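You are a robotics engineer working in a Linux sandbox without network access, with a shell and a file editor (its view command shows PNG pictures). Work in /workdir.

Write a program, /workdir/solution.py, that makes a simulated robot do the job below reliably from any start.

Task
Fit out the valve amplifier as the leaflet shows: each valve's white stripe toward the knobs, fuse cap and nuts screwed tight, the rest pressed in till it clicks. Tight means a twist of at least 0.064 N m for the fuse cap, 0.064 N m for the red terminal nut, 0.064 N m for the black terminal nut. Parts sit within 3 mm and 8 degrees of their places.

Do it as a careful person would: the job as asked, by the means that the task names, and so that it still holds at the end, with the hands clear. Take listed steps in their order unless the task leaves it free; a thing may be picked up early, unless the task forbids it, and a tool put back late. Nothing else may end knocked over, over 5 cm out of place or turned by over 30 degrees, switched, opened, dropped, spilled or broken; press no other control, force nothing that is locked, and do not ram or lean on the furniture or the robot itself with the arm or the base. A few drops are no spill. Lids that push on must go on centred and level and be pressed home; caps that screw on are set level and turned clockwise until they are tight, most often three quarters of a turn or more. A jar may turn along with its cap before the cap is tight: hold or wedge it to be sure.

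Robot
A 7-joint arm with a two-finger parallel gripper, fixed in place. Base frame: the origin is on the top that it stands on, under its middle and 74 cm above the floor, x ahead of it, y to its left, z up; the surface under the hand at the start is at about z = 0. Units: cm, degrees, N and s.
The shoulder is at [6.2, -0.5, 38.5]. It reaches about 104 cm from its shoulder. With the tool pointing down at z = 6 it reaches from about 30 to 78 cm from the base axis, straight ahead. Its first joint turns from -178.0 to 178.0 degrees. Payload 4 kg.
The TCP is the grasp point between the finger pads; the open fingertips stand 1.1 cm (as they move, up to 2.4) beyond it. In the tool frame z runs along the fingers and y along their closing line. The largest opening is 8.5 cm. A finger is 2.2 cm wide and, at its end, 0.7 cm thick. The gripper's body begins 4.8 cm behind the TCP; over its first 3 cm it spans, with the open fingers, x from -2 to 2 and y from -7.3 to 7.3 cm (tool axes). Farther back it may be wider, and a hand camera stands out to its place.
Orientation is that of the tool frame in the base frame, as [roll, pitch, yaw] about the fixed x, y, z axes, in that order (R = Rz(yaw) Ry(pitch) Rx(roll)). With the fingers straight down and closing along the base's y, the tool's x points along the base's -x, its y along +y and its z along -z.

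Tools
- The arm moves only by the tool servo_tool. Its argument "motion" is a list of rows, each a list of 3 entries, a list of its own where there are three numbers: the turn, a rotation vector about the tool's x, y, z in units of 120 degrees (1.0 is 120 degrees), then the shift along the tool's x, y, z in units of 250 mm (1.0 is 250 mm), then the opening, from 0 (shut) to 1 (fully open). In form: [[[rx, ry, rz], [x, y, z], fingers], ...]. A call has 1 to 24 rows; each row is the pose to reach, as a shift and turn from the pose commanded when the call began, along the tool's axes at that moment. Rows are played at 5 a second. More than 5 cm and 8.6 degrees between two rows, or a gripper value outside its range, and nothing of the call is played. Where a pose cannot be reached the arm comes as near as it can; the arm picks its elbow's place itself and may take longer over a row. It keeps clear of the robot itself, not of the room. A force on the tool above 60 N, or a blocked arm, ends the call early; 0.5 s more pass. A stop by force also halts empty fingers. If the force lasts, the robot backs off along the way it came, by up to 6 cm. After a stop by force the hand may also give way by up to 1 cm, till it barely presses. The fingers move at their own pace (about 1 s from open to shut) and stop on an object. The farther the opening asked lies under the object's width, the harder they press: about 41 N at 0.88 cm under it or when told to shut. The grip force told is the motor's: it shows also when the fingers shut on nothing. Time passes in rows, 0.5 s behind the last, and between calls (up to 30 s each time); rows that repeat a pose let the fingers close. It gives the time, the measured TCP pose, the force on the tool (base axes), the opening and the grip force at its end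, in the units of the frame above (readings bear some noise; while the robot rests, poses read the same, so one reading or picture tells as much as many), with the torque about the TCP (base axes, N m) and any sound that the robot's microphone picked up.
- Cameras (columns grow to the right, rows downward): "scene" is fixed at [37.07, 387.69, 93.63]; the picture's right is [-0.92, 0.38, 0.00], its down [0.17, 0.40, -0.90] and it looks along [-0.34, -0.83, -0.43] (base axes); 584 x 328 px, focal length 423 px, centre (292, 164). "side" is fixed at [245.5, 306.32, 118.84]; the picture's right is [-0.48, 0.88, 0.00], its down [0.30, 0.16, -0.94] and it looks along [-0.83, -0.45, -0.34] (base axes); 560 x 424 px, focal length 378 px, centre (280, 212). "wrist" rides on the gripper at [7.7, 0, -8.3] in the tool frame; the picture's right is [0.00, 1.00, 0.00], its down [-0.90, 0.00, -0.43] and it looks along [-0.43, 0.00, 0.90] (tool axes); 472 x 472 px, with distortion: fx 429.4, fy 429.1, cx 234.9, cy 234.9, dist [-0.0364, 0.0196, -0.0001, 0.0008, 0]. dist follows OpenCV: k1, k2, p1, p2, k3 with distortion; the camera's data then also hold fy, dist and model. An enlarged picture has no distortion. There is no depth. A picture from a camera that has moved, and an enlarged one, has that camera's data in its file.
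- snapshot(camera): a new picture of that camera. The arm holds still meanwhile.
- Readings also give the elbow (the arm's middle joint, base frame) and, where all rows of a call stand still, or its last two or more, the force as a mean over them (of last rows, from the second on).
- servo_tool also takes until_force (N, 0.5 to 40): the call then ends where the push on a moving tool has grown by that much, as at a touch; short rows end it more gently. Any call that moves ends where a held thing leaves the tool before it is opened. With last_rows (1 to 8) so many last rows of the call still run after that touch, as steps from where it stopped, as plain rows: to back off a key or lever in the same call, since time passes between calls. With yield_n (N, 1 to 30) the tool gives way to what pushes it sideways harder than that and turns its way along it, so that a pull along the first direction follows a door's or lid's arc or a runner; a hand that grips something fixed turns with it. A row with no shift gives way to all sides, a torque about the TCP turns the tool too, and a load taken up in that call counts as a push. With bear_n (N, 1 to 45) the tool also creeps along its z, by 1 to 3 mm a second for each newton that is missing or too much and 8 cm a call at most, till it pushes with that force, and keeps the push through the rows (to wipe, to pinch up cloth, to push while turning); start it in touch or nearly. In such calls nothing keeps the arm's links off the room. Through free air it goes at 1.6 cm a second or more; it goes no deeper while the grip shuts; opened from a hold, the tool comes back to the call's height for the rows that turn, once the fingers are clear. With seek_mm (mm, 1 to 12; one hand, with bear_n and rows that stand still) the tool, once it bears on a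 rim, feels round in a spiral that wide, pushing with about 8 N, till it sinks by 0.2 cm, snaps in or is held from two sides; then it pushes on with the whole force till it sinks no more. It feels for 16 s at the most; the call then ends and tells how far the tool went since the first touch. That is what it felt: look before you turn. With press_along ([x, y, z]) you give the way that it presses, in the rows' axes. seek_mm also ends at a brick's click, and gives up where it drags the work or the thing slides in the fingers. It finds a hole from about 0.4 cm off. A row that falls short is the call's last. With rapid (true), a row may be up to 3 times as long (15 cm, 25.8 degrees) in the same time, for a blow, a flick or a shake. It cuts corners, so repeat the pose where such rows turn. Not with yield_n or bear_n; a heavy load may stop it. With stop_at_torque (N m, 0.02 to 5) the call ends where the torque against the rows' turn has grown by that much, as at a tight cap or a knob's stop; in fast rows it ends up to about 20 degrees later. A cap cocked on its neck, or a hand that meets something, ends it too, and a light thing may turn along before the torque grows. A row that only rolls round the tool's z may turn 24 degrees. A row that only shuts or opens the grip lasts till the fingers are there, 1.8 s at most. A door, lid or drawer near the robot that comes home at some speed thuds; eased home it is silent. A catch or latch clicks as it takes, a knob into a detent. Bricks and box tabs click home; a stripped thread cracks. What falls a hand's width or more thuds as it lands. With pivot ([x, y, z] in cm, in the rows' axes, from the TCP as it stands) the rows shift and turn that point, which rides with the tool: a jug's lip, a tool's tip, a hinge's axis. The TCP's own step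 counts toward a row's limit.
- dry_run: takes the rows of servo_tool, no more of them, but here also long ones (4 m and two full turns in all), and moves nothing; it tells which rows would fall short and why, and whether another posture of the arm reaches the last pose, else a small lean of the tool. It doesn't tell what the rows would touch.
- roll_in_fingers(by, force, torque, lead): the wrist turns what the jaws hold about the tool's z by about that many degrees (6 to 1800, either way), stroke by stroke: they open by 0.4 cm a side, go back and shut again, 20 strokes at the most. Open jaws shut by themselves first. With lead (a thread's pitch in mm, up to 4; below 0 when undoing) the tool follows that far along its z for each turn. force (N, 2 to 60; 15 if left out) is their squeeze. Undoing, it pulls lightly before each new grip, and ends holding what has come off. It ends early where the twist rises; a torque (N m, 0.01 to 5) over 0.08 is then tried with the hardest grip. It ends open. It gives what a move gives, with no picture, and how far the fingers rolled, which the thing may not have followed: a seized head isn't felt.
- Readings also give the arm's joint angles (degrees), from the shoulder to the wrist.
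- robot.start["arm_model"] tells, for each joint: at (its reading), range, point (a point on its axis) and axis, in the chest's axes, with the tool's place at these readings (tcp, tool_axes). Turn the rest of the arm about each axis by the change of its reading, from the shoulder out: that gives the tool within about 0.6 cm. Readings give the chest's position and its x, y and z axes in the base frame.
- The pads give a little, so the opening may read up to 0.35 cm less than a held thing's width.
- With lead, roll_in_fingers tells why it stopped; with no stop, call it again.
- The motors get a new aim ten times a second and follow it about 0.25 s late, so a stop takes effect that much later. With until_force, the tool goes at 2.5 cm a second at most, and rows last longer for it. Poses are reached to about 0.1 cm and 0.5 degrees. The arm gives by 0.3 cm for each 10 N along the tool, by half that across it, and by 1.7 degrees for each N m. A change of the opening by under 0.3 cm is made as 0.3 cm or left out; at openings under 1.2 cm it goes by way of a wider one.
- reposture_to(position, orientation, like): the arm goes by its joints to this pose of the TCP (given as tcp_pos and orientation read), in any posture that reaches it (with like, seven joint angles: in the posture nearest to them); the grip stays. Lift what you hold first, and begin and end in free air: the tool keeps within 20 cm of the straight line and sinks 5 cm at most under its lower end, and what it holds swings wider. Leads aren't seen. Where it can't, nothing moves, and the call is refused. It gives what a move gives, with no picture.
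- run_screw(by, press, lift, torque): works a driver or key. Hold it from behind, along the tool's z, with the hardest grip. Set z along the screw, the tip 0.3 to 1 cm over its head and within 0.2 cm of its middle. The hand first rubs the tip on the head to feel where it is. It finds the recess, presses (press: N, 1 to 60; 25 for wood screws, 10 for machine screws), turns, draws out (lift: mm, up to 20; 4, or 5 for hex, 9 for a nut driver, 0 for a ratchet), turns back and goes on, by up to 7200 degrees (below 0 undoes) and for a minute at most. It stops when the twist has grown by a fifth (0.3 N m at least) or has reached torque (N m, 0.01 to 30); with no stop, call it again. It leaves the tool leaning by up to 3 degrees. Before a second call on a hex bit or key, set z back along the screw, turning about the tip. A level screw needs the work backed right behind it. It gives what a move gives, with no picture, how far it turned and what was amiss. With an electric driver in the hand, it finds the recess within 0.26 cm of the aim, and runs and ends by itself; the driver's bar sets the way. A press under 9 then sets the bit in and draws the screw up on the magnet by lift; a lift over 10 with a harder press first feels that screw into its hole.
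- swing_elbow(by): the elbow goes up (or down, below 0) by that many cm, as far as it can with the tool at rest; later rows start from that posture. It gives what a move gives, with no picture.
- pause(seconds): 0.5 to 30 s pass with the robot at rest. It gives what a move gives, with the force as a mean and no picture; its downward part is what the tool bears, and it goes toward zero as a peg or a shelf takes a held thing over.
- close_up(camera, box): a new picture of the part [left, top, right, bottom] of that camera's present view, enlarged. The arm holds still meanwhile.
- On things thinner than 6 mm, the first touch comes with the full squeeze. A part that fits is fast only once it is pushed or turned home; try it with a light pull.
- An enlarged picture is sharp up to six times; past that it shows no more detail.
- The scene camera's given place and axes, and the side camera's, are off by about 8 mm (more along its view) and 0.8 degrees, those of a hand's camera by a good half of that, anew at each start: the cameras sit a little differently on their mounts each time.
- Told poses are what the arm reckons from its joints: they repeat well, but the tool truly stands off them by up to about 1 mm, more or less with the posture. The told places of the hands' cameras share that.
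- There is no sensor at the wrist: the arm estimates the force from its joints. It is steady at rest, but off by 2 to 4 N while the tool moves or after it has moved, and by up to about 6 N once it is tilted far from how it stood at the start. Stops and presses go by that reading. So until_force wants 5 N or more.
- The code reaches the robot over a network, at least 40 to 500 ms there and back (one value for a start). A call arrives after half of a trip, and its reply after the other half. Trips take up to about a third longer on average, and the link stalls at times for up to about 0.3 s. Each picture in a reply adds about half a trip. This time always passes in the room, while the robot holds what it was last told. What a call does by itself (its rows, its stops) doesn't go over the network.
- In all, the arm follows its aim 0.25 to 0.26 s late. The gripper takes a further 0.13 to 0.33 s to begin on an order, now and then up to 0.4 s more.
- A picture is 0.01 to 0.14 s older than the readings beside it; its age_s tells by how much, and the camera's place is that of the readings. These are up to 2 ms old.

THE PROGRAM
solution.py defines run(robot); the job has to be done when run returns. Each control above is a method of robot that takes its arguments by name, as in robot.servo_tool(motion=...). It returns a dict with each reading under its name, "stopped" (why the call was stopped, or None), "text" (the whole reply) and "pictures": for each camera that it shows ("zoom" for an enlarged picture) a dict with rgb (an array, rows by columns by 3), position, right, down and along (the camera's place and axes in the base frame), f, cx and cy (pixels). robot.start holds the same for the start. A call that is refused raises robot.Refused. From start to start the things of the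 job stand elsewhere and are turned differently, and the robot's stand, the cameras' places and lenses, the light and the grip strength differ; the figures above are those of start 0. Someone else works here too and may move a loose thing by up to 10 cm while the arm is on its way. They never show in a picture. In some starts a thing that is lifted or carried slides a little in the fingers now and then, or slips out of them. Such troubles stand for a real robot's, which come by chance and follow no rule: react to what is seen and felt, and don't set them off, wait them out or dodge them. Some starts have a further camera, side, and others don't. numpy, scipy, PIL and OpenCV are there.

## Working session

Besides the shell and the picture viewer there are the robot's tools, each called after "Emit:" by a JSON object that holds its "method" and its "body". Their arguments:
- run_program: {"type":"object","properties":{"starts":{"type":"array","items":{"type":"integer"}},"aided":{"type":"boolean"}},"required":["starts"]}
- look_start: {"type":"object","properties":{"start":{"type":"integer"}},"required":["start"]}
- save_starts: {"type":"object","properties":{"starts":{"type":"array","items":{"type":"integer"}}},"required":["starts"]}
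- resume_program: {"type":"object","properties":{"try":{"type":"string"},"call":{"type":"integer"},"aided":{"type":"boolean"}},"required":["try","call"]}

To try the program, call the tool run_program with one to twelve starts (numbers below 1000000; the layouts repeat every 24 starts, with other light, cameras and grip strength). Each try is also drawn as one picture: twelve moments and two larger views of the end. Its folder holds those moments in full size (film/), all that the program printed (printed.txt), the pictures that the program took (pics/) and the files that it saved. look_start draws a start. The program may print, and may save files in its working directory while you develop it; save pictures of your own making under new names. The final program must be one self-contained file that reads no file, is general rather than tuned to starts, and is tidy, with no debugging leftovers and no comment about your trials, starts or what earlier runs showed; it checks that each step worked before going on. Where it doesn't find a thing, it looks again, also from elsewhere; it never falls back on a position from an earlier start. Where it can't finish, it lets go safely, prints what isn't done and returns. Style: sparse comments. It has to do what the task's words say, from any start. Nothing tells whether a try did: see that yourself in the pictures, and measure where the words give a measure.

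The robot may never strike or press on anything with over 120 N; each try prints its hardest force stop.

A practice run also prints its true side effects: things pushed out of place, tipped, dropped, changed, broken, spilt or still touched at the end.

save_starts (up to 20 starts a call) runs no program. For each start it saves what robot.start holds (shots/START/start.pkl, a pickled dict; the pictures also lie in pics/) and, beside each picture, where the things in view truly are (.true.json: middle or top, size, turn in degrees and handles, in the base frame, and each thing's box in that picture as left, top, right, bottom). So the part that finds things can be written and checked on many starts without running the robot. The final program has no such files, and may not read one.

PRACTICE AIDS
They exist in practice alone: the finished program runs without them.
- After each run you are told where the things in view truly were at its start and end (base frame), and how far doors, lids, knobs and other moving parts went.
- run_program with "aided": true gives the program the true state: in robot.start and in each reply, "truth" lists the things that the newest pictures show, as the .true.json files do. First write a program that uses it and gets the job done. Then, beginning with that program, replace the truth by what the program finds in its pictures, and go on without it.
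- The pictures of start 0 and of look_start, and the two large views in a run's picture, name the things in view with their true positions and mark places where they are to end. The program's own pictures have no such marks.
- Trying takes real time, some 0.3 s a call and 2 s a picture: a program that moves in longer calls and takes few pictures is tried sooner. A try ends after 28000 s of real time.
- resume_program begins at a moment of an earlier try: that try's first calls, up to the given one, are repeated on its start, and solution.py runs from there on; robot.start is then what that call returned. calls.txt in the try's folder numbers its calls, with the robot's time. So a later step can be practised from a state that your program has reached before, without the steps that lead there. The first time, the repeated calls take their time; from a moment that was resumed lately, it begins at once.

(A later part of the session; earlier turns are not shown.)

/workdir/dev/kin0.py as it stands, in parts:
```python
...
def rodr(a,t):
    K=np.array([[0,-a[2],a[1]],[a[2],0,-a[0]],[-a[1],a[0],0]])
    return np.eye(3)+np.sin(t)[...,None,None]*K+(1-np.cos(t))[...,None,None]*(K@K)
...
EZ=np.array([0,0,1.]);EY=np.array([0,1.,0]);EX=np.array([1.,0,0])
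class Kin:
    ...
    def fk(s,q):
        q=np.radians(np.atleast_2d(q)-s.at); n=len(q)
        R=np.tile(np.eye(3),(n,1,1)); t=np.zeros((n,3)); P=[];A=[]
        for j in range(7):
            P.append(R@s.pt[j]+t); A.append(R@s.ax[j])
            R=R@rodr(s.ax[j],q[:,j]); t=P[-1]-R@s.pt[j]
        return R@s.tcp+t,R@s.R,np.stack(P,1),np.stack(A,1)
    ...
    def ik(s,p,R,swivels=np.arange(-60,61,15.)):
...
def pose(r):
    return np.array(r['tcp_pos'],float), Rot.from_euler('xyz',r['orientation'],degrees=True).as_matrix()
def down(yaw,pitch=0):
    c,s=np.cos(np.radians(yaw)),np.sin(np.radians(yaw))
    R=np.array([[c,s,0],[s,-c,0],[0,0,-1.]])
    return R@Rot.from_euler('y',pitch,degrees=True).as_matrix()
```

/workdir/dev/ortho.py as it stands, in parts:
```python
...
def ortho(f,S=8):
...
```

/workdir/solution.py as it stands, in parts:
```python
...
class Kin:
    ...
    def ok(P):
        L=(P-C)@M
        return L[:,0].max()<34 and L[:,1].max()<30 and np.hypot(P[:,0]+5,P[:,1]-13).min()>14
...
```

View /workdir/pics/t.png

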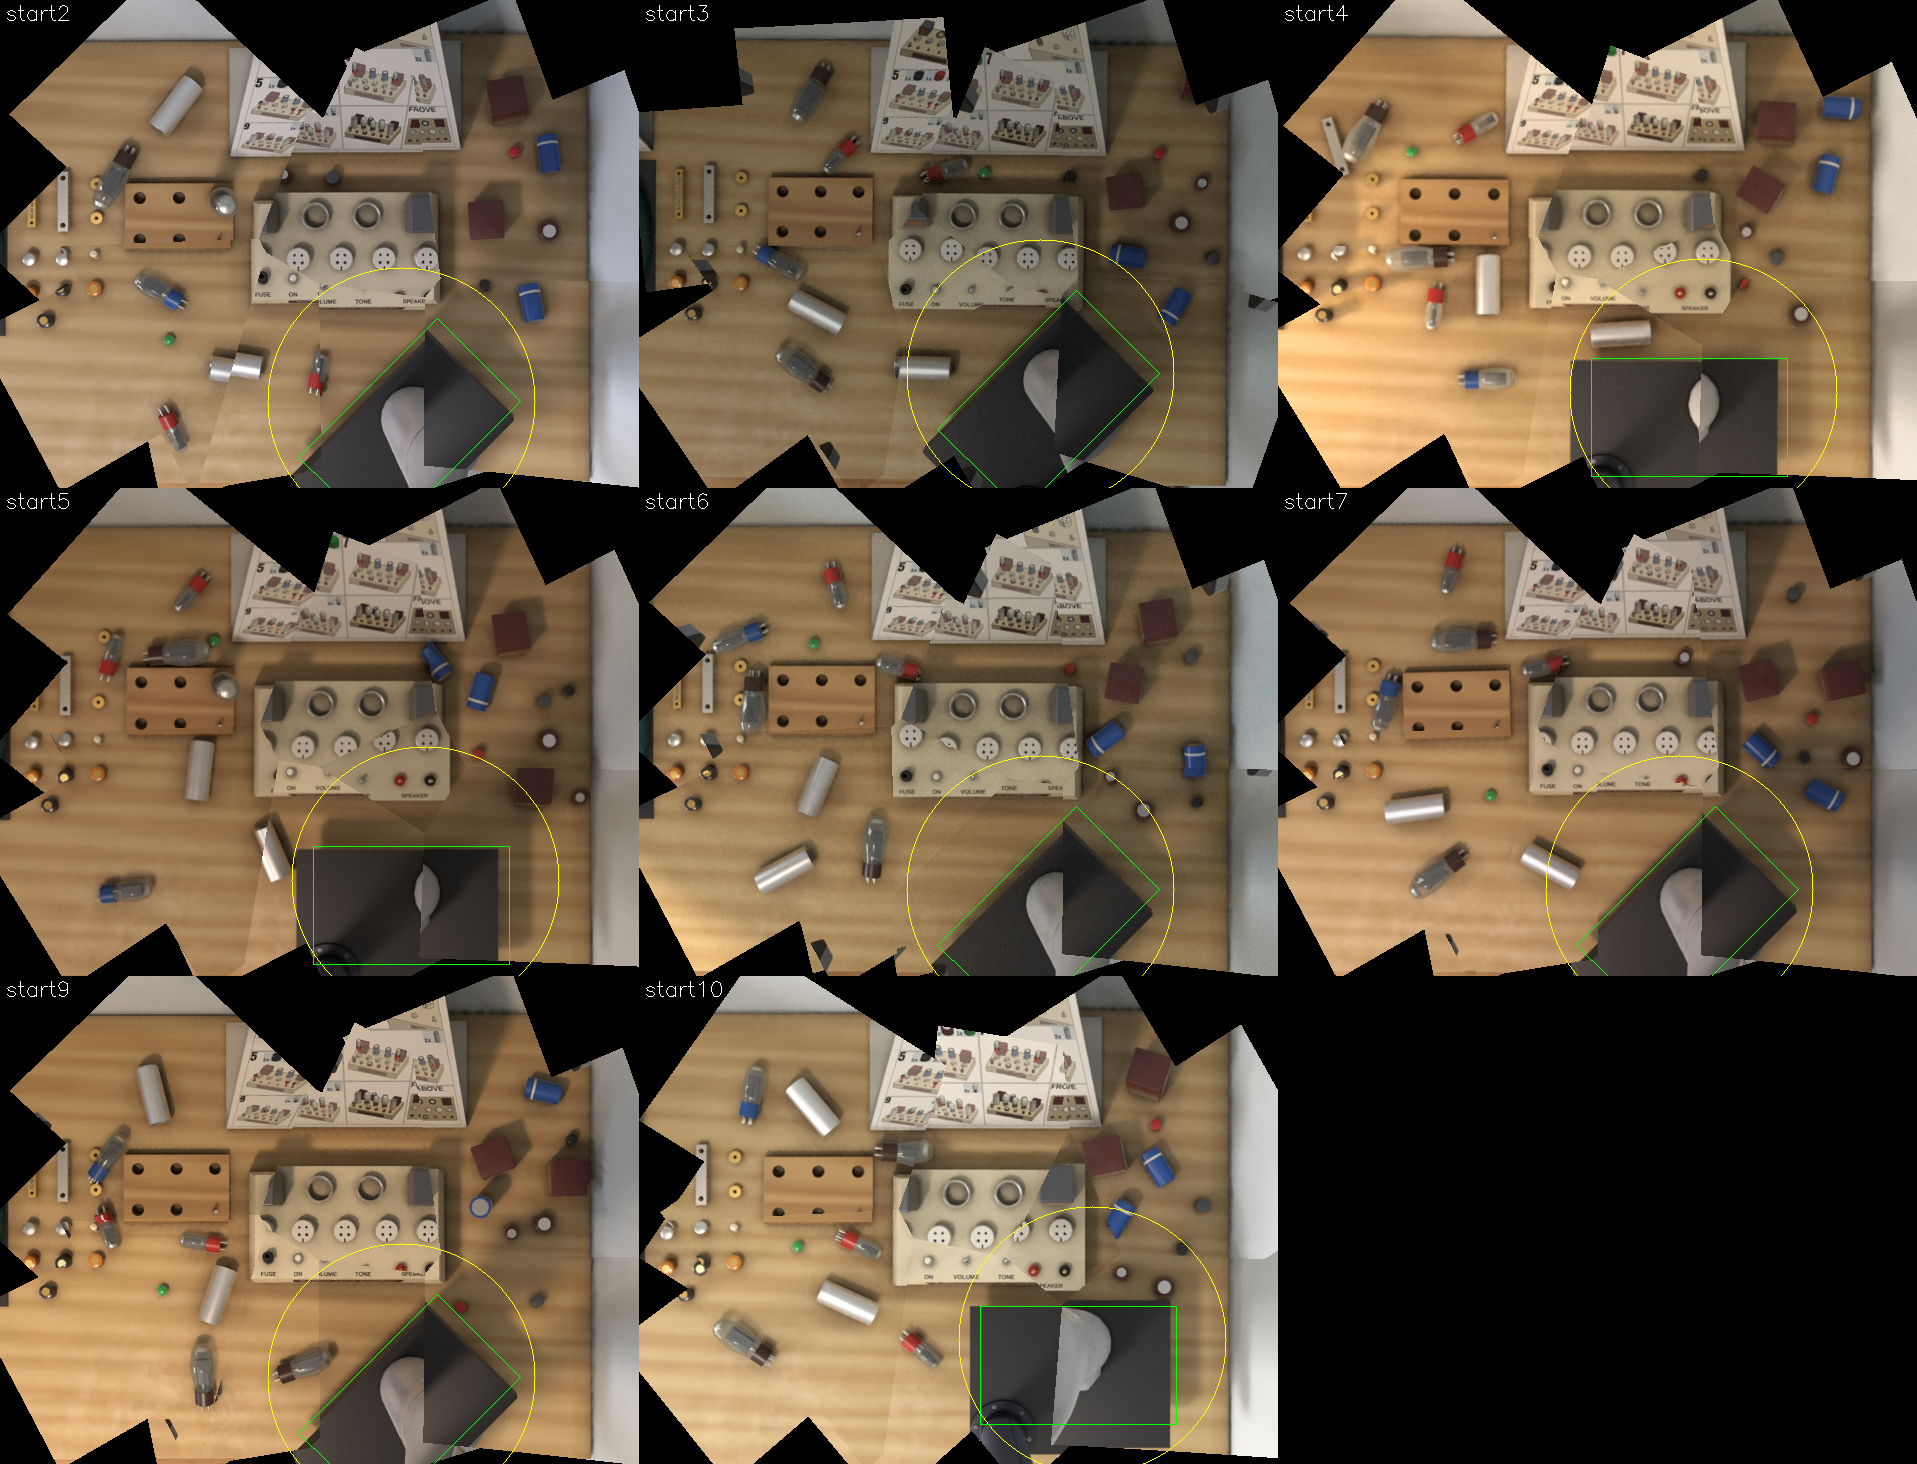

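```bash
cd /workdir
cat > dev/ex.py <<'EOF'
np.set_printoptions(precision=2,suppress=True,linewidth=150)
class X:
    def __init__(s,robot):
        s.robot=robot; s.k=Kin(robot.start); s.r=robot.start; s.g=1.; s.cmd=pose(s.r); s.out=[]; s.ok=None
    def go(s,p,R,zmin=None):
        k=s.k;q0=np.array(s.r['joint angles']); Q=k.ik(np.array(p,float),R)
        if len(Q)==0: return False
        cost=np.abs(Q-q0)@[1,1,1,1,.3,.5,.3]+5*(k.fk(Q)[2][:,3,2].max()-k.fk(Q)[2][:,3,2])+3*np.maximum(0,np.abs(Q[:,[0,2,4,6]]).max(1)-130)
        for q in Q[np.argsort(cost)]:
            t,_,P,_=k.fk(q0+(q-q0)*np.linspace(0,1,20)[:,None])
            if t[:,2].min()<min(t[0,2],t[-1,2])-2: continue
            if s.ok and not s.ok(np.vstack([t,P[:,3],P[:,5]])): continue
            try: s.r=s.robot.reposture_to(position=list(p),orientation=list(Rot.from_matrix(R).as_euler('xyz',degrees=True)),like=list(q))
            except s.robot.Refused as e: continue
            s.cmd=(np.array(p,float),R); return True
        return False
    def move(s,p,R=None,g=None,step=4.5,hold=0,**kw):
        if g is not None: s.g=g/8.5
        p0,R0=s.cmd; R=R0 if R is None else R; p=np.array(p,float)
        d=R0.T@(p-p0); w=Rot.from_matrix(R0.T@R).as_rotvec(degrees=True)
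        n=max(1,int(np.ceil(max(np.linalg.norm(d)/step,np.linalg.norm(w)/8))))
        rows=[[list(w*min(k,n)/n/120),list(d*min(k,n)/n/25),s.g] for k in range(1,n+1+hold)]
        s.r=s.robot.servo_tool(motion=rows,**kw)
        s.cmd=pose(s.r) if s.r['stopped'] or 'bear_n' in kw or 'yield_n' in kw else (p,R)
        return s.r
    def by(s,d,**kw): return s.move(s.cmd[0]+d,**kw)
    def grip(s,w): return s.move(s.cmd[0],g=w)
    def snap(s,tag=''):
        r=s.robot.snapshot(camera='wrist'); s.pic=r['pictures']['wrist']
        s.out.append(dict(tag=tag,pic=s.pic,truth=r.get('truth'),pose=pose(s.r),q=s.r['joint angles'])); return r.get('truth')
    def zoom(s,P,size,tag=''):
        p,R=pose(s.r); d=R.T@(np.array(P)-p)-[7.7,0,-8.3]; z=d@[-.43,0,.9028]
        u=235+429*d[1]/z; v=235+429*(d@[-.9028,0,-.43])/z; h=min(235,max(39.4,size/2*429/z))
        u=np.clip(u,h,472-h); v=np.clip(v,h,472-h)
        r=s.robot.close_up(camera='wrist',box=[u-h,v-h,u+h,v+h])
        s.out.append(dict(tag=tag,pic=r['pictures']['zoom'],truth=r.get('truth'),pose=pose(s.r),q=s.r['joint angles'])); return r.get('truth')
    def view(s,P,dist,heading,off):
        # camera looks at P, travelling along heading, off = degrees from straight down
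        R=down(heading+180,25.5-off); p=np.array(P)-dist*R@[-.43,0,.9028]-R@[7.7,0,-8.3]
        return s.go(p,R)
    def say(s,tag):
        r=s.r; extra=[l for l in r['text'].split('\n') if not l.split(':')[0] in('time_s','tcp_pos','orientation','contact_force','ft_torque','opening','grip_force','joint angles','elbow','chest position','chest axes') and not l.startswith('joints allow')]
        print(tag,r['tcp_pos'],'F',r['contact_force'],'T',r['ft_torque'],'w',r['opening'],r['grip_force'],*extra)
    def save(s): pickle.dump(s.out,open('out.pkl','wb'))
EOF
cat > dev/mont.py <<'EOF'
import sys,pickle,cv2,numpy as np,glob
d=sorted(glob.glob('/workdir/runs/*'))[-1] if sys.argv[1]=='-' else sys.argv[1]
out=pickle.load(open(d+'/out.pkl','rb')); n=int(sys.argv[2]); S=int(sys.argv[3])
idx=eval(sys.argv[4]) if len(sys.argv)>4 else range(len(out))
ims=[]
for i in idx:
    o=out[i]; im=cv2.resize(o['pic']['rgb'][::-1,::-1,::-1],(S,S),interpolation=cv2.INTER_AREA); cv2.putText(im,f"{i} {o['tag']}",(4,16),0,.5,(0,255,255)); ims.append(im)
while len(ims)%n: ims.append(0*ims[0])
cv2.imwrite('/workdir/pics/t.png',np.vstack([np.hstack(ims[i:i+n]) for i in range(0,len(ims),n)]))
EOF
python3 - <<'EOF'
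exec(open('/workdir/dev/ortho.py').read().split("if __name__")[0])
img,T,M,C=ortho('/workdir/runs/009_start4/survey.pkl',1)
for k,t in sorted(T.items()): print(t['name'],t['centre'],t['size'],t['yaw'],t['tilt'])
EOF
cat dev/kin0.py dev/ex.py > solution.py; cat >> solution.py <<'EOF'
def run(robot):
    x=X(robot); x.by([0,0,5])
    for tag,P,sz,hd,off in [('mv',[8.6,38.4,1.8],12,90,0),('mv',[8.6,38.4,1.8],8,0,50),('sv',[21.2,47.6,1.4],10,90,0),('lv',[29.3,50,2],14,90,0),('sh',[24.8,38.4,2.1],12,10,40),('hold',[36,40,1.6],12,30,40),
        ('ch',[24,26,5],8,0,30),('ch',[24,17,5],8,-20,20),('ch',[24,3,5],8,-40,20),('ch',[31,14,5],6,-20,30),('ch',[37,7,6],16,-20,30)]:
        if x.view(P,28,hd,off) or x.view(P,28,hd+30,off-20) or x.view(P,28,hd+60,0): x.zoom(P,sz,tag)
        else: print('no',tag)
    x.save()
EOF
```

```text
amplifier chassis [31.0, 14.0, 5.3] [34.0, 20.0, 10.6] -90.0 0
black terminal nut [44.4, 0.6, 0.9] [1.9, 1.9, 1.7] -60.0 0
capacitor [44.5, -21.3, 1.8] [3.5, 3.5, 6.2] 166.0 90
capacitor [56.0, -23.7, 1.8] [3.5, 3.5, 6.2] 86.0 90
fuse [34.4, 37.2, 1.6] [0.6, 0.6, 3.2] -90.0 0
fuse cap [30.0, -12.9, 1.2] [2.2, 2.2, 2.3] 154.0 0
lamp lens [48.9, 51.6, 0.8] [1.8, 1.8, 1.5] 109.0 0
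large knob [19.7, -16.8, 0.9] [3.4, 3.4, 1.8] -25.0 0
large valve [29.3, 50.0, 2.0] [4.5, 4.3, 11.7] -177.0 86
large valve [52.3, 59.2, 2.0] [4.5, 4.3, 11.7] -119.0 86
leaflet [58.4, 14.0, 13.3] [42.0, 19.3, 26.5] -90.0 0
medium valve [8.6, 38.4, 1.8] [3.8, 3.6, 10.0] 2.0 88
orange knob [25.0, 58.4, 0.8] [2.5, 2.5, 1.6] -90.0 0
red terminal nut [25.2, -6.6, 0.9] [1.9, 1.9, 1.7] 57.0 0
small knob [34.5, -7.6, 0.9] [2.4, 2.4, 1.8] 100.0 0
small valve [21.2, 47.6, 1.4] [2.9, 2.9, 8.4] -100.0 91
small valve [53.0, 40.4, 1.4] [2.9, 2.9, 8.4] 28.0 91
switch tip [31.0, 58.4, 0.9] [1.2, 1.2, 1.8] -90.0 0
thumb wheel [38.0, 58.5, 0.4] [2.2, 2.2, 0.8] -90.0 0
thumb wheel [44.0, 58.5, 0.4] [2.2, 2.2, 0.8] -90.0 0
transformer cover [41.5, -10.2, 2.9] [5.6, 6.0, 5.8] -31.0 0
transformer cover [52.7, -12.8, 2.9] [5.6, 6.0, 5.8] -3.0 0
valve holder [38.0, 44.0, 0.8] [18.6, 12.2, 1.6] -90.0 0
valve shield [16.2, 14.5, 2.1] [4.1, 4.1, 9.8] -86.0 90
valve shield [24.8, 38.4, 2.1] [4.1, 4.1, 9.8] -180.0 90
```

Emit:
{"method": "run_program", "body": {"starts": [4], "aided": true}}

```text
start 4: the program ran to its end; ended at 55 s after 23 calls; force stops 0; side effects: none; picture: runs/010_start4/film.png
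truly, at the start (base frame, cm): fuse middle [34.4, 37.2, 1.6], turned -90.0 degrees; transformer cover middle [52.7, -12.8, 2.9], turned -3.0 degrees; transformer cover middle [41.5, -10.2, 2.9], turned -31.0 degrees; black terminal nut middle [44.4, 0.6, 0.9], turned -60.0 degrees; small valve middle [53.0, 40.4, 1.4], turned 28.0 degrees; valve shield middle [24.8, 38.4, 2.1], turned -180.0 degrees; valve shield middle [16.2, 14.5, 2.1], turned -86.0 degrees; medium valve middle [8.6, 38.4, 1.8], turned 2.0 degrees; large valve middle [29.3, 50.0, 2.0], turned -177.0 degrees; large valve middle [52.3, 59.2, 2.0], turned -119.0 degrees; leaflet middle [58.4, 14.0, 13.3], turned -90.0 degrees; amplifier chassis middle [31.0, 14.0, 5.3], turned -90.0 degrees
truly, at the end (base frame, cm): transformer cover middle [52.7, -12.8, 2.9], turned -3.0 degrees; transformer cover middle [41.5, -10.2, 2.9], turned -31.0 degrees; capacitor middle [56.0, -23.7, 1.8], turned 86.0 degrees; red terminal nut middle [25.2, -6.6, 0.9], turned 57.0 degrees; black terminal nut middle [44.4, 0.6, 0.9], turned -60.0 degrees; small knob middle [34.5, -7.6, 0.9], turned 100.0 degrees; valve shield middle [24.8, 38.4, 2.1], turned -180.0 degrees; valve shield middle [16.2, 14.5, 2.1], turned -86.0 degrees; medium valve middle [8.6, 38.4, 1.8], turned 2.0 degrees; large valve middle [29.3, 50.0, 2.0], turned -177.0 degrees; large valve middle [52.3, 59.2, 2.0], turned -119.0 degrees; amplifier chassis middle [31.0, 14.0, 5.3], turned -90.0 degrees; leaflet middle [58.4, 14.0, 13.3], turned -90.0 degrees; valve holder middle [38.0, 44.0, 0.8], turned -90.0 degrees
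```

```bash
cd /workdir; python3 dev/mont.py - 4 472
```

```text
(no output)
```

View /workdir/pics/t.png

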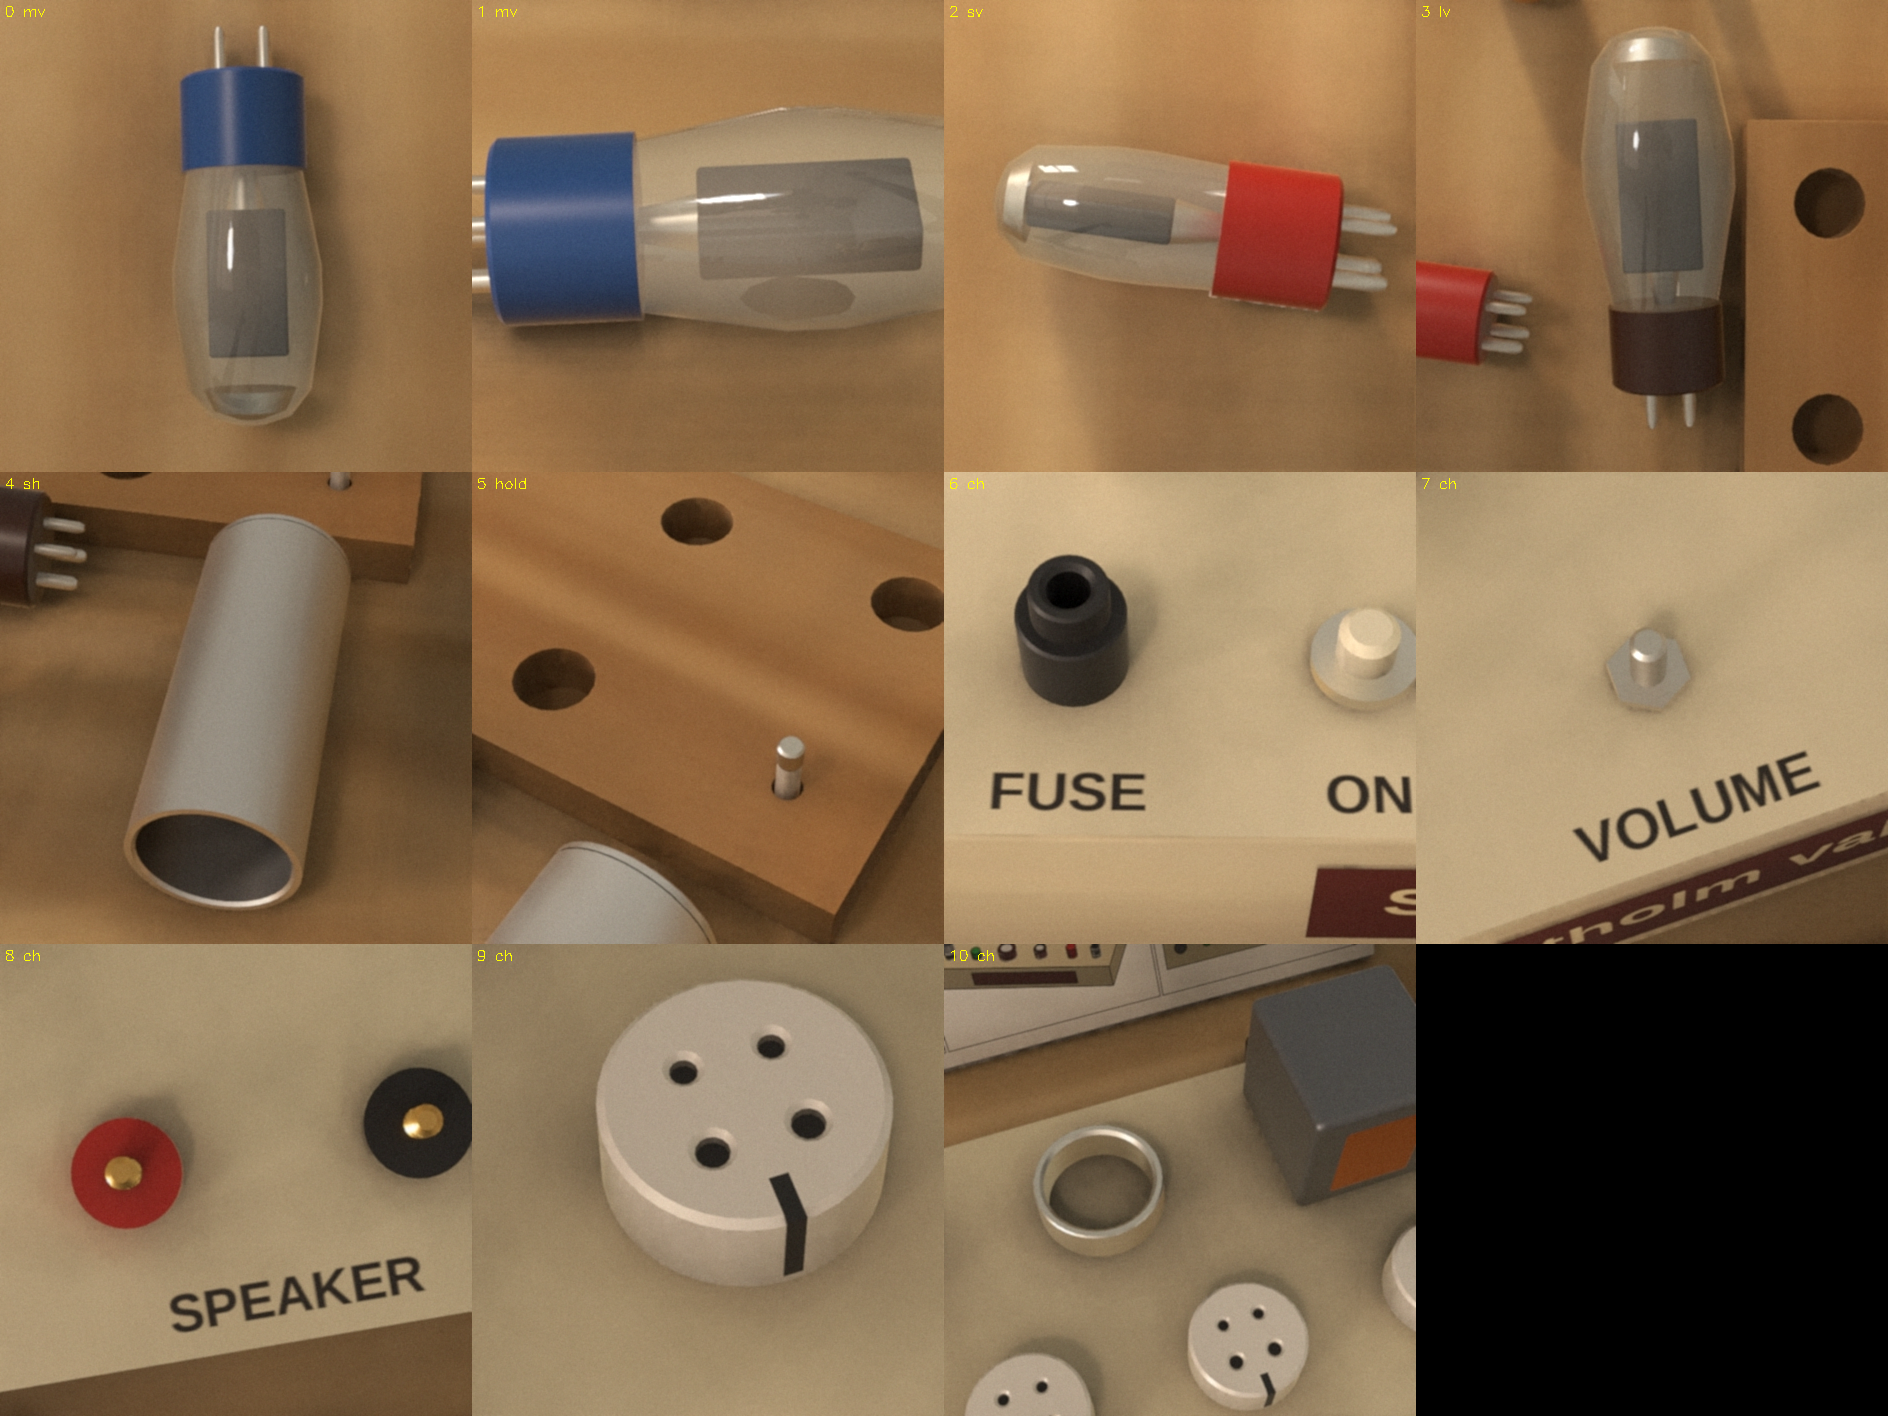

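```bash
cd /workdir
python3 - <<'EOF'
exec(open('/workdir/dev/kin0.py').read())
np.set_printoptions(precision=3,suppress=True,linewidth=150)
for s in range(0,20,4):
    d=pickle.load(open(f'/workdir/shots/{s}/start.pkl','rb')); p,R=pose(d); c=d['pictures']['wrist']
    print(R.T@(c['position']-p),R.T@c['along'],R.T@c['right'],c['f'],c['cx'],c['cy'],c['dist'])
EOF
cat dev/kin0.py dev/ex.py > solution.py; cat >> solution.py <<'EOF'
def run(robot):
    x=X(robot); x.by([0,0,5])
    x.ok=lambda P:P[:,0].max()<62 and P[:,1].min()>-22
    for P,hd,off,d in [([31,14,5],40,0,36),([31,14,5],100,20,34),([31,14,5],180,25,36),([31,14,5],-100,20,34),([31,14,5],-40,10,36),([30,22,5],-20,35,24),([30,22,5],-150,20,24),([30,22,5],90,25,24),([30,6,5],150,20,24),([30,6,5],-90,35,24),([30,6,5],-30,10,24)]:
        if x.view(P,d,hd,off): x.zoom(P,100,'ch')
        else: print('no',hd,off)
    for tag,P,sz in [('cap',[30,-12.9,1.2],5),('lk',[19.7,-16.8,.9],5),('red',[25.2,-6.6,.9],5),('sk',[34.5,-7.6,.9],5),('cov',[41.5,-10.2,2.9],12),('capa',[44.5,-21.3,1.8],9),('blk',[44.4,.6,.9],5),('lens',[48.9,51.6,.8],5)]:
        n=0
        for hd,off in((-60,30),(-130,30),(0,30),(180,30),(90,30),(-90,10),(0,10)):
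            if n<2 and x.view(P,28,hd,off): x.zoom(P,sz,tag); n+=1
    x.save()
EOF
```

```text
[ 7.68  0.03 -8.2 ] [-0.43   0.     0.903] [ 0.  1. -0.] 429.4 234.9 234.9 [-0.036  0.02  -0.     0.001  0.   ]
[ 7.71 -0.04 -8.22] [-0.429 -0.     0.903] [-0.  1.  0.] 429.4 234.9 234.9 [-0.036  0.02  -0.     0.001  0.   ]
[ 7.67   0.007 -8.16 ] [-0.43   0.001  0.903] [ 0.001  1.    -0.001] 429.4 234.9 234.9 [-0.036  0.02  -0.     0.001  0.   ]
[ 7.7    0.037 -8.21 ] [-0.43   0.001  0.903] [ 0.001  1.    -0.   ] 429.4 234.9 234.9 [-0.036  0.02  -0.     0.001  0.   ]
[ 7.72  0.04 -8.19] [-0.43   0.     0.903] [0.001 1.    0.   ] 429.4 234.9 234.9 [-0.036  0.02  -0.     0.001  0.   ]
```

Emit:
{"method": "run_program", "body": {"starts": [4], "aided": true}}

```text
start 4: the program ran to its end; ended at 147 s after 55 calls; force stops 0; side effects: none; picture: runs/011_start4/film.png
truly, at the start (base frame, cm): fuse middle [34.4, 37.2, 1.6], turned -90.0 degrees; transformer cover middle [52.7, -12.8, 2.9], turned -3.0 degrees; transformer cover middle [41.5, -10.2, 2.9], turned -31.0 degrees; black terminal nut middle [44.4, 0.6, 0.9], turned -60.0 degrees; small valve middle [53.0, 40.4, 1.4], turned 28.0 degrees; valve shield middle [24.8, 38.4, 2.1], turned -180.0 degrees; valve shield middle [16.2, 14.5, 2.1], turned -86.0 degrees; medium valve middle [8.6, 38.4, 1.8], turned 2.0 degrees; large valve middle [29.3, 50.0, 2.0], turned -177.0 degrees; large valve middle [52.3, 59.2, 2.0], turned -119.0 degrees; leaflet middle [58.4, 14.0, 13.3], turned -90.0 degrees; amplifier chassis middle [31.0, 14.0, 5.3], turned -90.0 degrees
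truly, at the end (base frame, cm): transformer cover middle [52.7, -12.8, 2.9], turned -3.0 degrees; lamp lens middle [48.9, 51.6, 0.8], turned 109.0 degrees; small valve middle [53.0, 40.5, 1.4], turned 30.0 degrees; valve shield middle [24.8, 38.4, 2.1], turned -180.0 degrees; valve shield middle [16.2, 14.5, 2.1], turned -86.0 degrees; medium valve middle [8.6, 38.4, 1.8], turned 2.0 degrees; large valve middle [29.3, 50.0, 2.0], turned -177.0 degrees; large valve middle [52.3, 59.2, 2.0], turned -119.0 degrees; thumb wheel middle [44.0, 58.5, 0.4], turned -90.0 degrees; thumb wheel middle [38.0, 58.5, 0.4], turned -90.0 degrees; valve holder middle [38.0, 44.0, 0.8], turned -90.0 degrees; tailpiece middle [49.7, 64.9, 0.6], turned -72.0 degrees; leaflet middle [60.1, 15.8, 13.3], turned -91.0 degrees; amplifier chassis middle [31.0, 14.0, 5.3], turned -90.0 degrees
```

```bash
cd /workdir; python3 dev/mont.py - 7 270
```

```text
(no output)
```

View /workdir/pics/t.png

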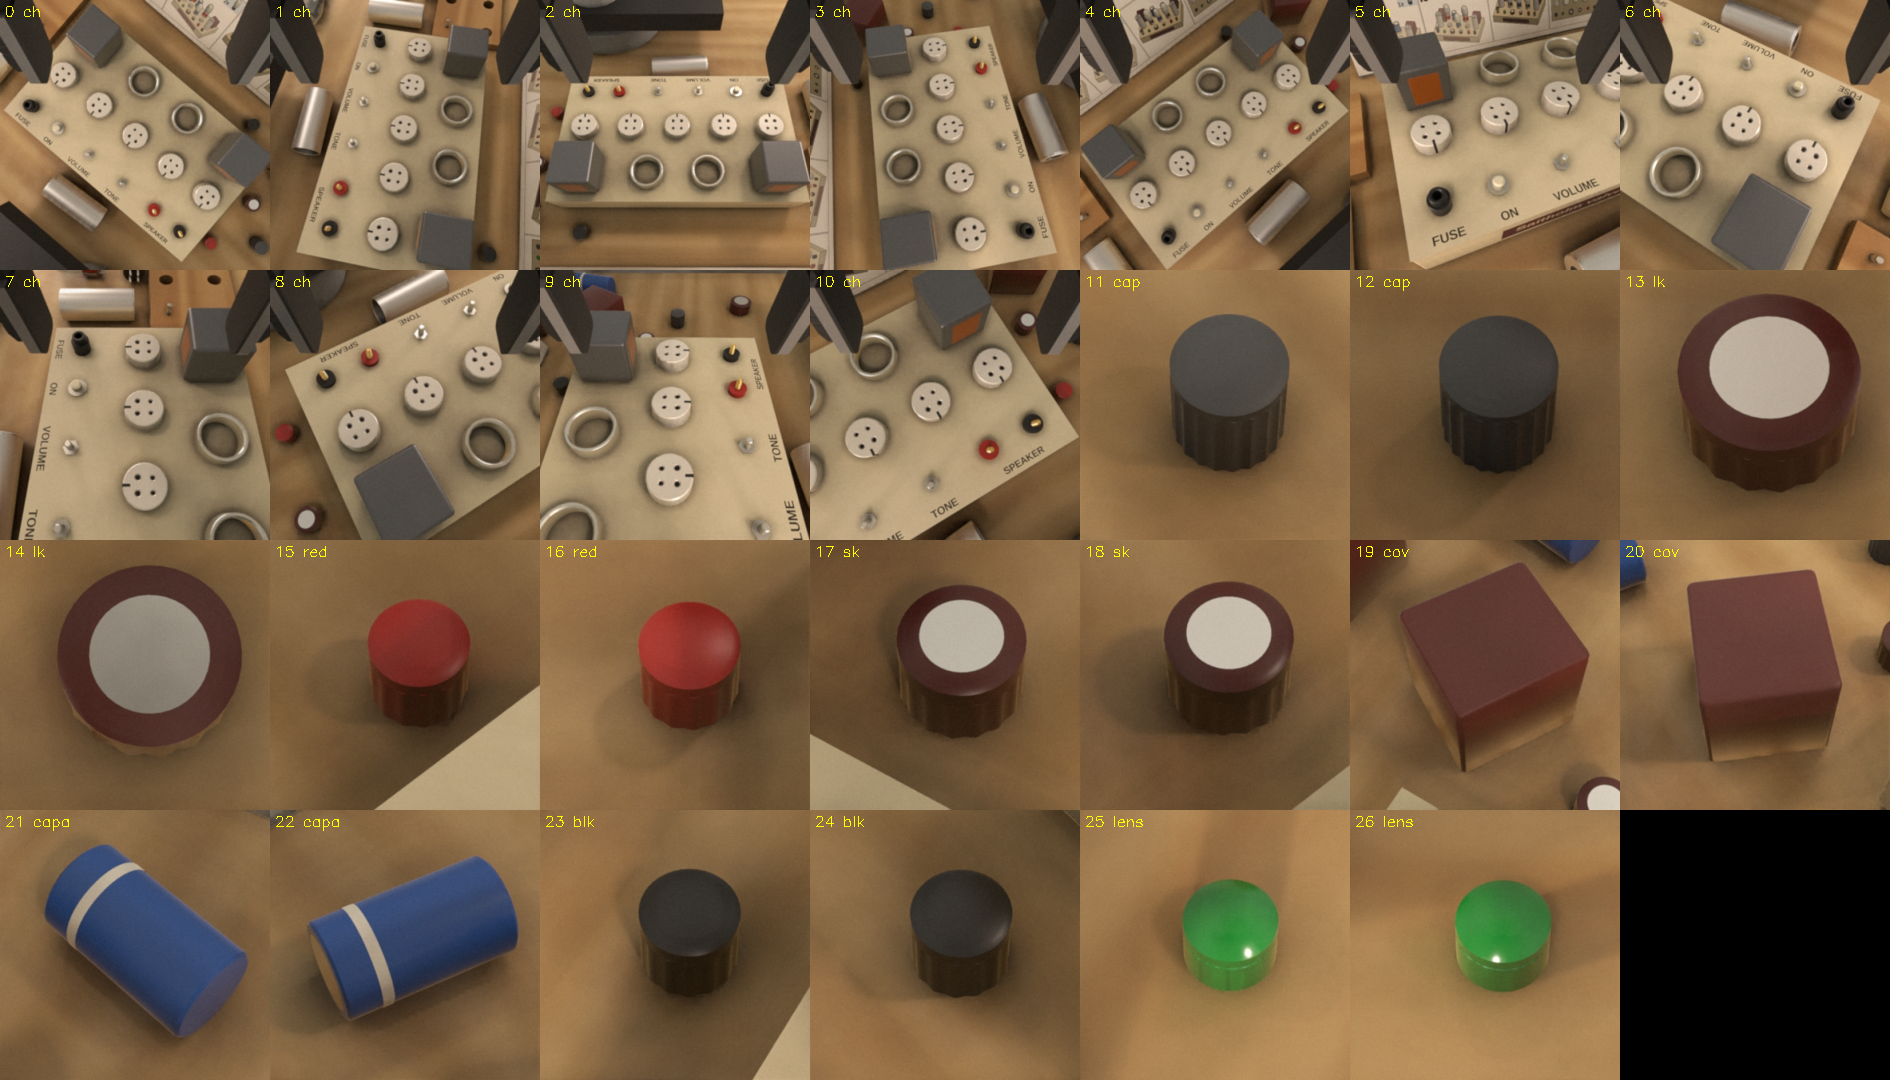

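```bash
cd /workdir
cat > /tmp/ba.py <<'EOF'
exec(open('/workdir/dev/kin0.py').read())
from scipy.optimize import least_squares
np.set_printoptions(precision=3,suppress=True,linewidth=150)
out=pickle.load(open('/workdir/runs/011_start4/out.pkl','rb'))
H=[]
for o in out:
    p,R=o['pose'];c=o['pic']; H.append(np.r_[R.T@(c['position']-p),R.T@c['along'],R.T@c['right']])
print(np.mean(H,0),np.std(H,0)); print(out[0]['pic']['f'],out[0]['pic']['cx'])
M=rodr(EZ,np.radians(np.array(-90.)));C=np.array([31,14,0.])
def proj(c,X,fix):
    R=np.array([c['right'],c['down'],c['along']]).T; R=Rot.from_matrix(R).as_matrix()
    t=c['position']+R@fix[:3]; R=R@Rot.from_rotvec(fix[3:6]).as_matrix()
    d=(X-t)@R; return d[:,:2]/d[:,2:]*c['f']+[c['cx'],c['cy']]
def dots(im):
    g=im.astype('f4').mean(2); bg=cv2.morphologyEx(g,cv2.MORPH_CLOSE,cv2.getStructuringElement(2,(15,15)))
    d=1-cv2.GaussianBlur(g,(0,0),.7)/bg
    n,l,st,ce=cv2.connectedComponentsWithStats((d>.35).astype('u1'))
    r=[]
    for i in range(1,n):
        if 5<st[i,4]<90 and max(st[i,2:4])<13 and bg[int(ce[i,1]),int(ce[i,0])]>130:
            y,x=np.nonzero(l==i); w=d[y,x]-.3; r.append([x@w/w.sum(),y@w/w.sum()])
    return np.array(r)
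D=[dots(o['pic']['rgb']) for o in out[:11]]
def holes(g): return np.array([[i*g[0]+s*g[1+k],g[3+k],g[5]] for i in range(-2,3) for k in(0,1) for s in(-1,1)])
g=np.array([6.6,.55,.6,.6,-.6,6.2]); fix=np.zeros(6)
im=out[2]['pic']['rgb'][...,::-1].copy()
x=np.r_[g,fix]
for it in range(6):
    obs=[]
    for o,d in zip(out,D):
        P=proj(o['pic'],C+holes(x[:6])@M.T,x[6:12])
        if it==0:
            cand=(d[:,None]-P[None]).reshape(-1,2); cand=cand[np.linalg.norm(cand,axis=1)<25]
            sc=[np.exp(-np.linalg.norm(d[:,None]-P-c,axis=2).min(0)**2/18).sum() for c in cand]; P=P+cand[np.argmax(sc)]
        e=np.linalg.norm(d[:,None]-P,axis=2); m=e.min(0)<5
        obs.append((np.nonzero(m)[0],d[e.argmin(0)[m]]))
    f=lambda x:np.concatenate([(proj(o['pic'],C+holes(x[:6])[i]@M.T,x[6:12])-d).ravel() for o,(i,d) in zip(out,obs)])
    r=least_squares(f,x,loss='soft_l1'); x=r.x; print(x[:9],np.degrees(x[9:]),len(r.fun)//2,r.fun.std())
# per view pose residual
FX=[]
for o,(i,d) in zip(out,obs):
    ff=lambda y:np.r_[(proj(o['pic'],C+holes(x[:6])[i]@M.T,x[6:12]+np.r_[y,0,0,0])-d).ravel()]
    r=least_squares(ff,np.zeros(3)); c=o['pic'];print(len(i),np.array([c['right'],c['down'],c['along']]).T@r.x,r.fun.std().round(2),o['q']); FX.append(x[6:12]+np.r_[r.x,0,0,0])
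pickle.dump((x,FX),open('/tmp/ba.pkl','wb'))
EOF
python3 /tmp/ba.py
```

```text
[ 7.673  0.003 -8.222 -0.43  -0.001  0.903 -0.     1.     0.001] [0.019 0.029 0.022 0.001 0.001 0.001 0.001 0.    0.001]
424.1 236.2
[ 6.599  0.556  0.596  0.136 -1.022  6.983  0.119 -0.229  0.094] [ 0.048  0.342 -0.349] 163 0.21548297251403084
[ 6.598  0.557  0.595  0.136 -1.022  6.98   0.124 -0.232  0.097] [ 0.045  0.334 -0.349] 177 0.2157905746921563
[ 6.598  0.557  0.595  0.136 -1.022  6.98   0.124 -0.232  0.097] [ 0.045  0.334 -0.349] 177 0.2157905746921563
[ 6.598  0.557  0.595  0.136 -1.022  6.98   0.124 -0.232  0.097] [ 0.045  0.334 -0.349] 177 0.2157905746921563
[ 6.598  0.557  0.595  0.136 -1.022  6.98   0.124 -0.232  0.097] [ 0.045  0.334 -0.349] 177 0.2157905746921563
[ 6.598  0.557  0.595  0.136 -1.022  6.98   0.124 -0.232  0.097] [ 0.045  0.334 -0.349] 177 0.2157905746921563
20 [-0.01  -0.011  0.003] 0.09 [0.6, 37.7, -52.2, 96.0, 23.3, 86.7, 160.2]
20 [-0.002  0.012  0.003] 0.09 [-23.0, 13.8, -56.6, 124.8, 21.4, 51.5, -127.2]
20 [ 0.014 -0.007 -0.041] 0.08 [-12.7, 20.6, -46.7, 111.9, 18.7, 54.9, -43.3]
20 [ 0.01  -0.003  0.01 ] 0.11 [-13.9, 16.6, -55.2, 122.1, 14.2, 44.8, 30.4]
20 [ 0.017 -0.018 -0.002] 0.1 [-26.3, 17.2, -52.9, 117.3, -0.7, 58.5, 114.1]
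15 [-0.021  0.011  0.033] 0.16 [20.8, 35.4, -53.7, 131.8, 61.2, 43.8, 38.7]
14 [-0.006  0.003 -0.021] 0.12 [4.7, 34.3, -52.8, 128.3, 54.1, 36.5, -67.4]
12 [-0.009  0.01   0.01 ] 0.09 [40.8, 23.0, 1.8, 129.3, -0.5, 28.0, -129.0]
12 [-0.005  0.005 -0.019] 0.06 [14.7, 17.1, -1.7, 141.9, 13.9, 17.7, -59.5]
12 [-0.02   0.019  0.021] 0.07 [32.7, 23.0, -0.8, 133.8, 17.1, 29.5, 41.4]
12 [-0.003  0.014  0.03 ] 0.07 [-22.1, 29.5, -32.4, 127.4, 9.3, 39.7, 133.6]
```

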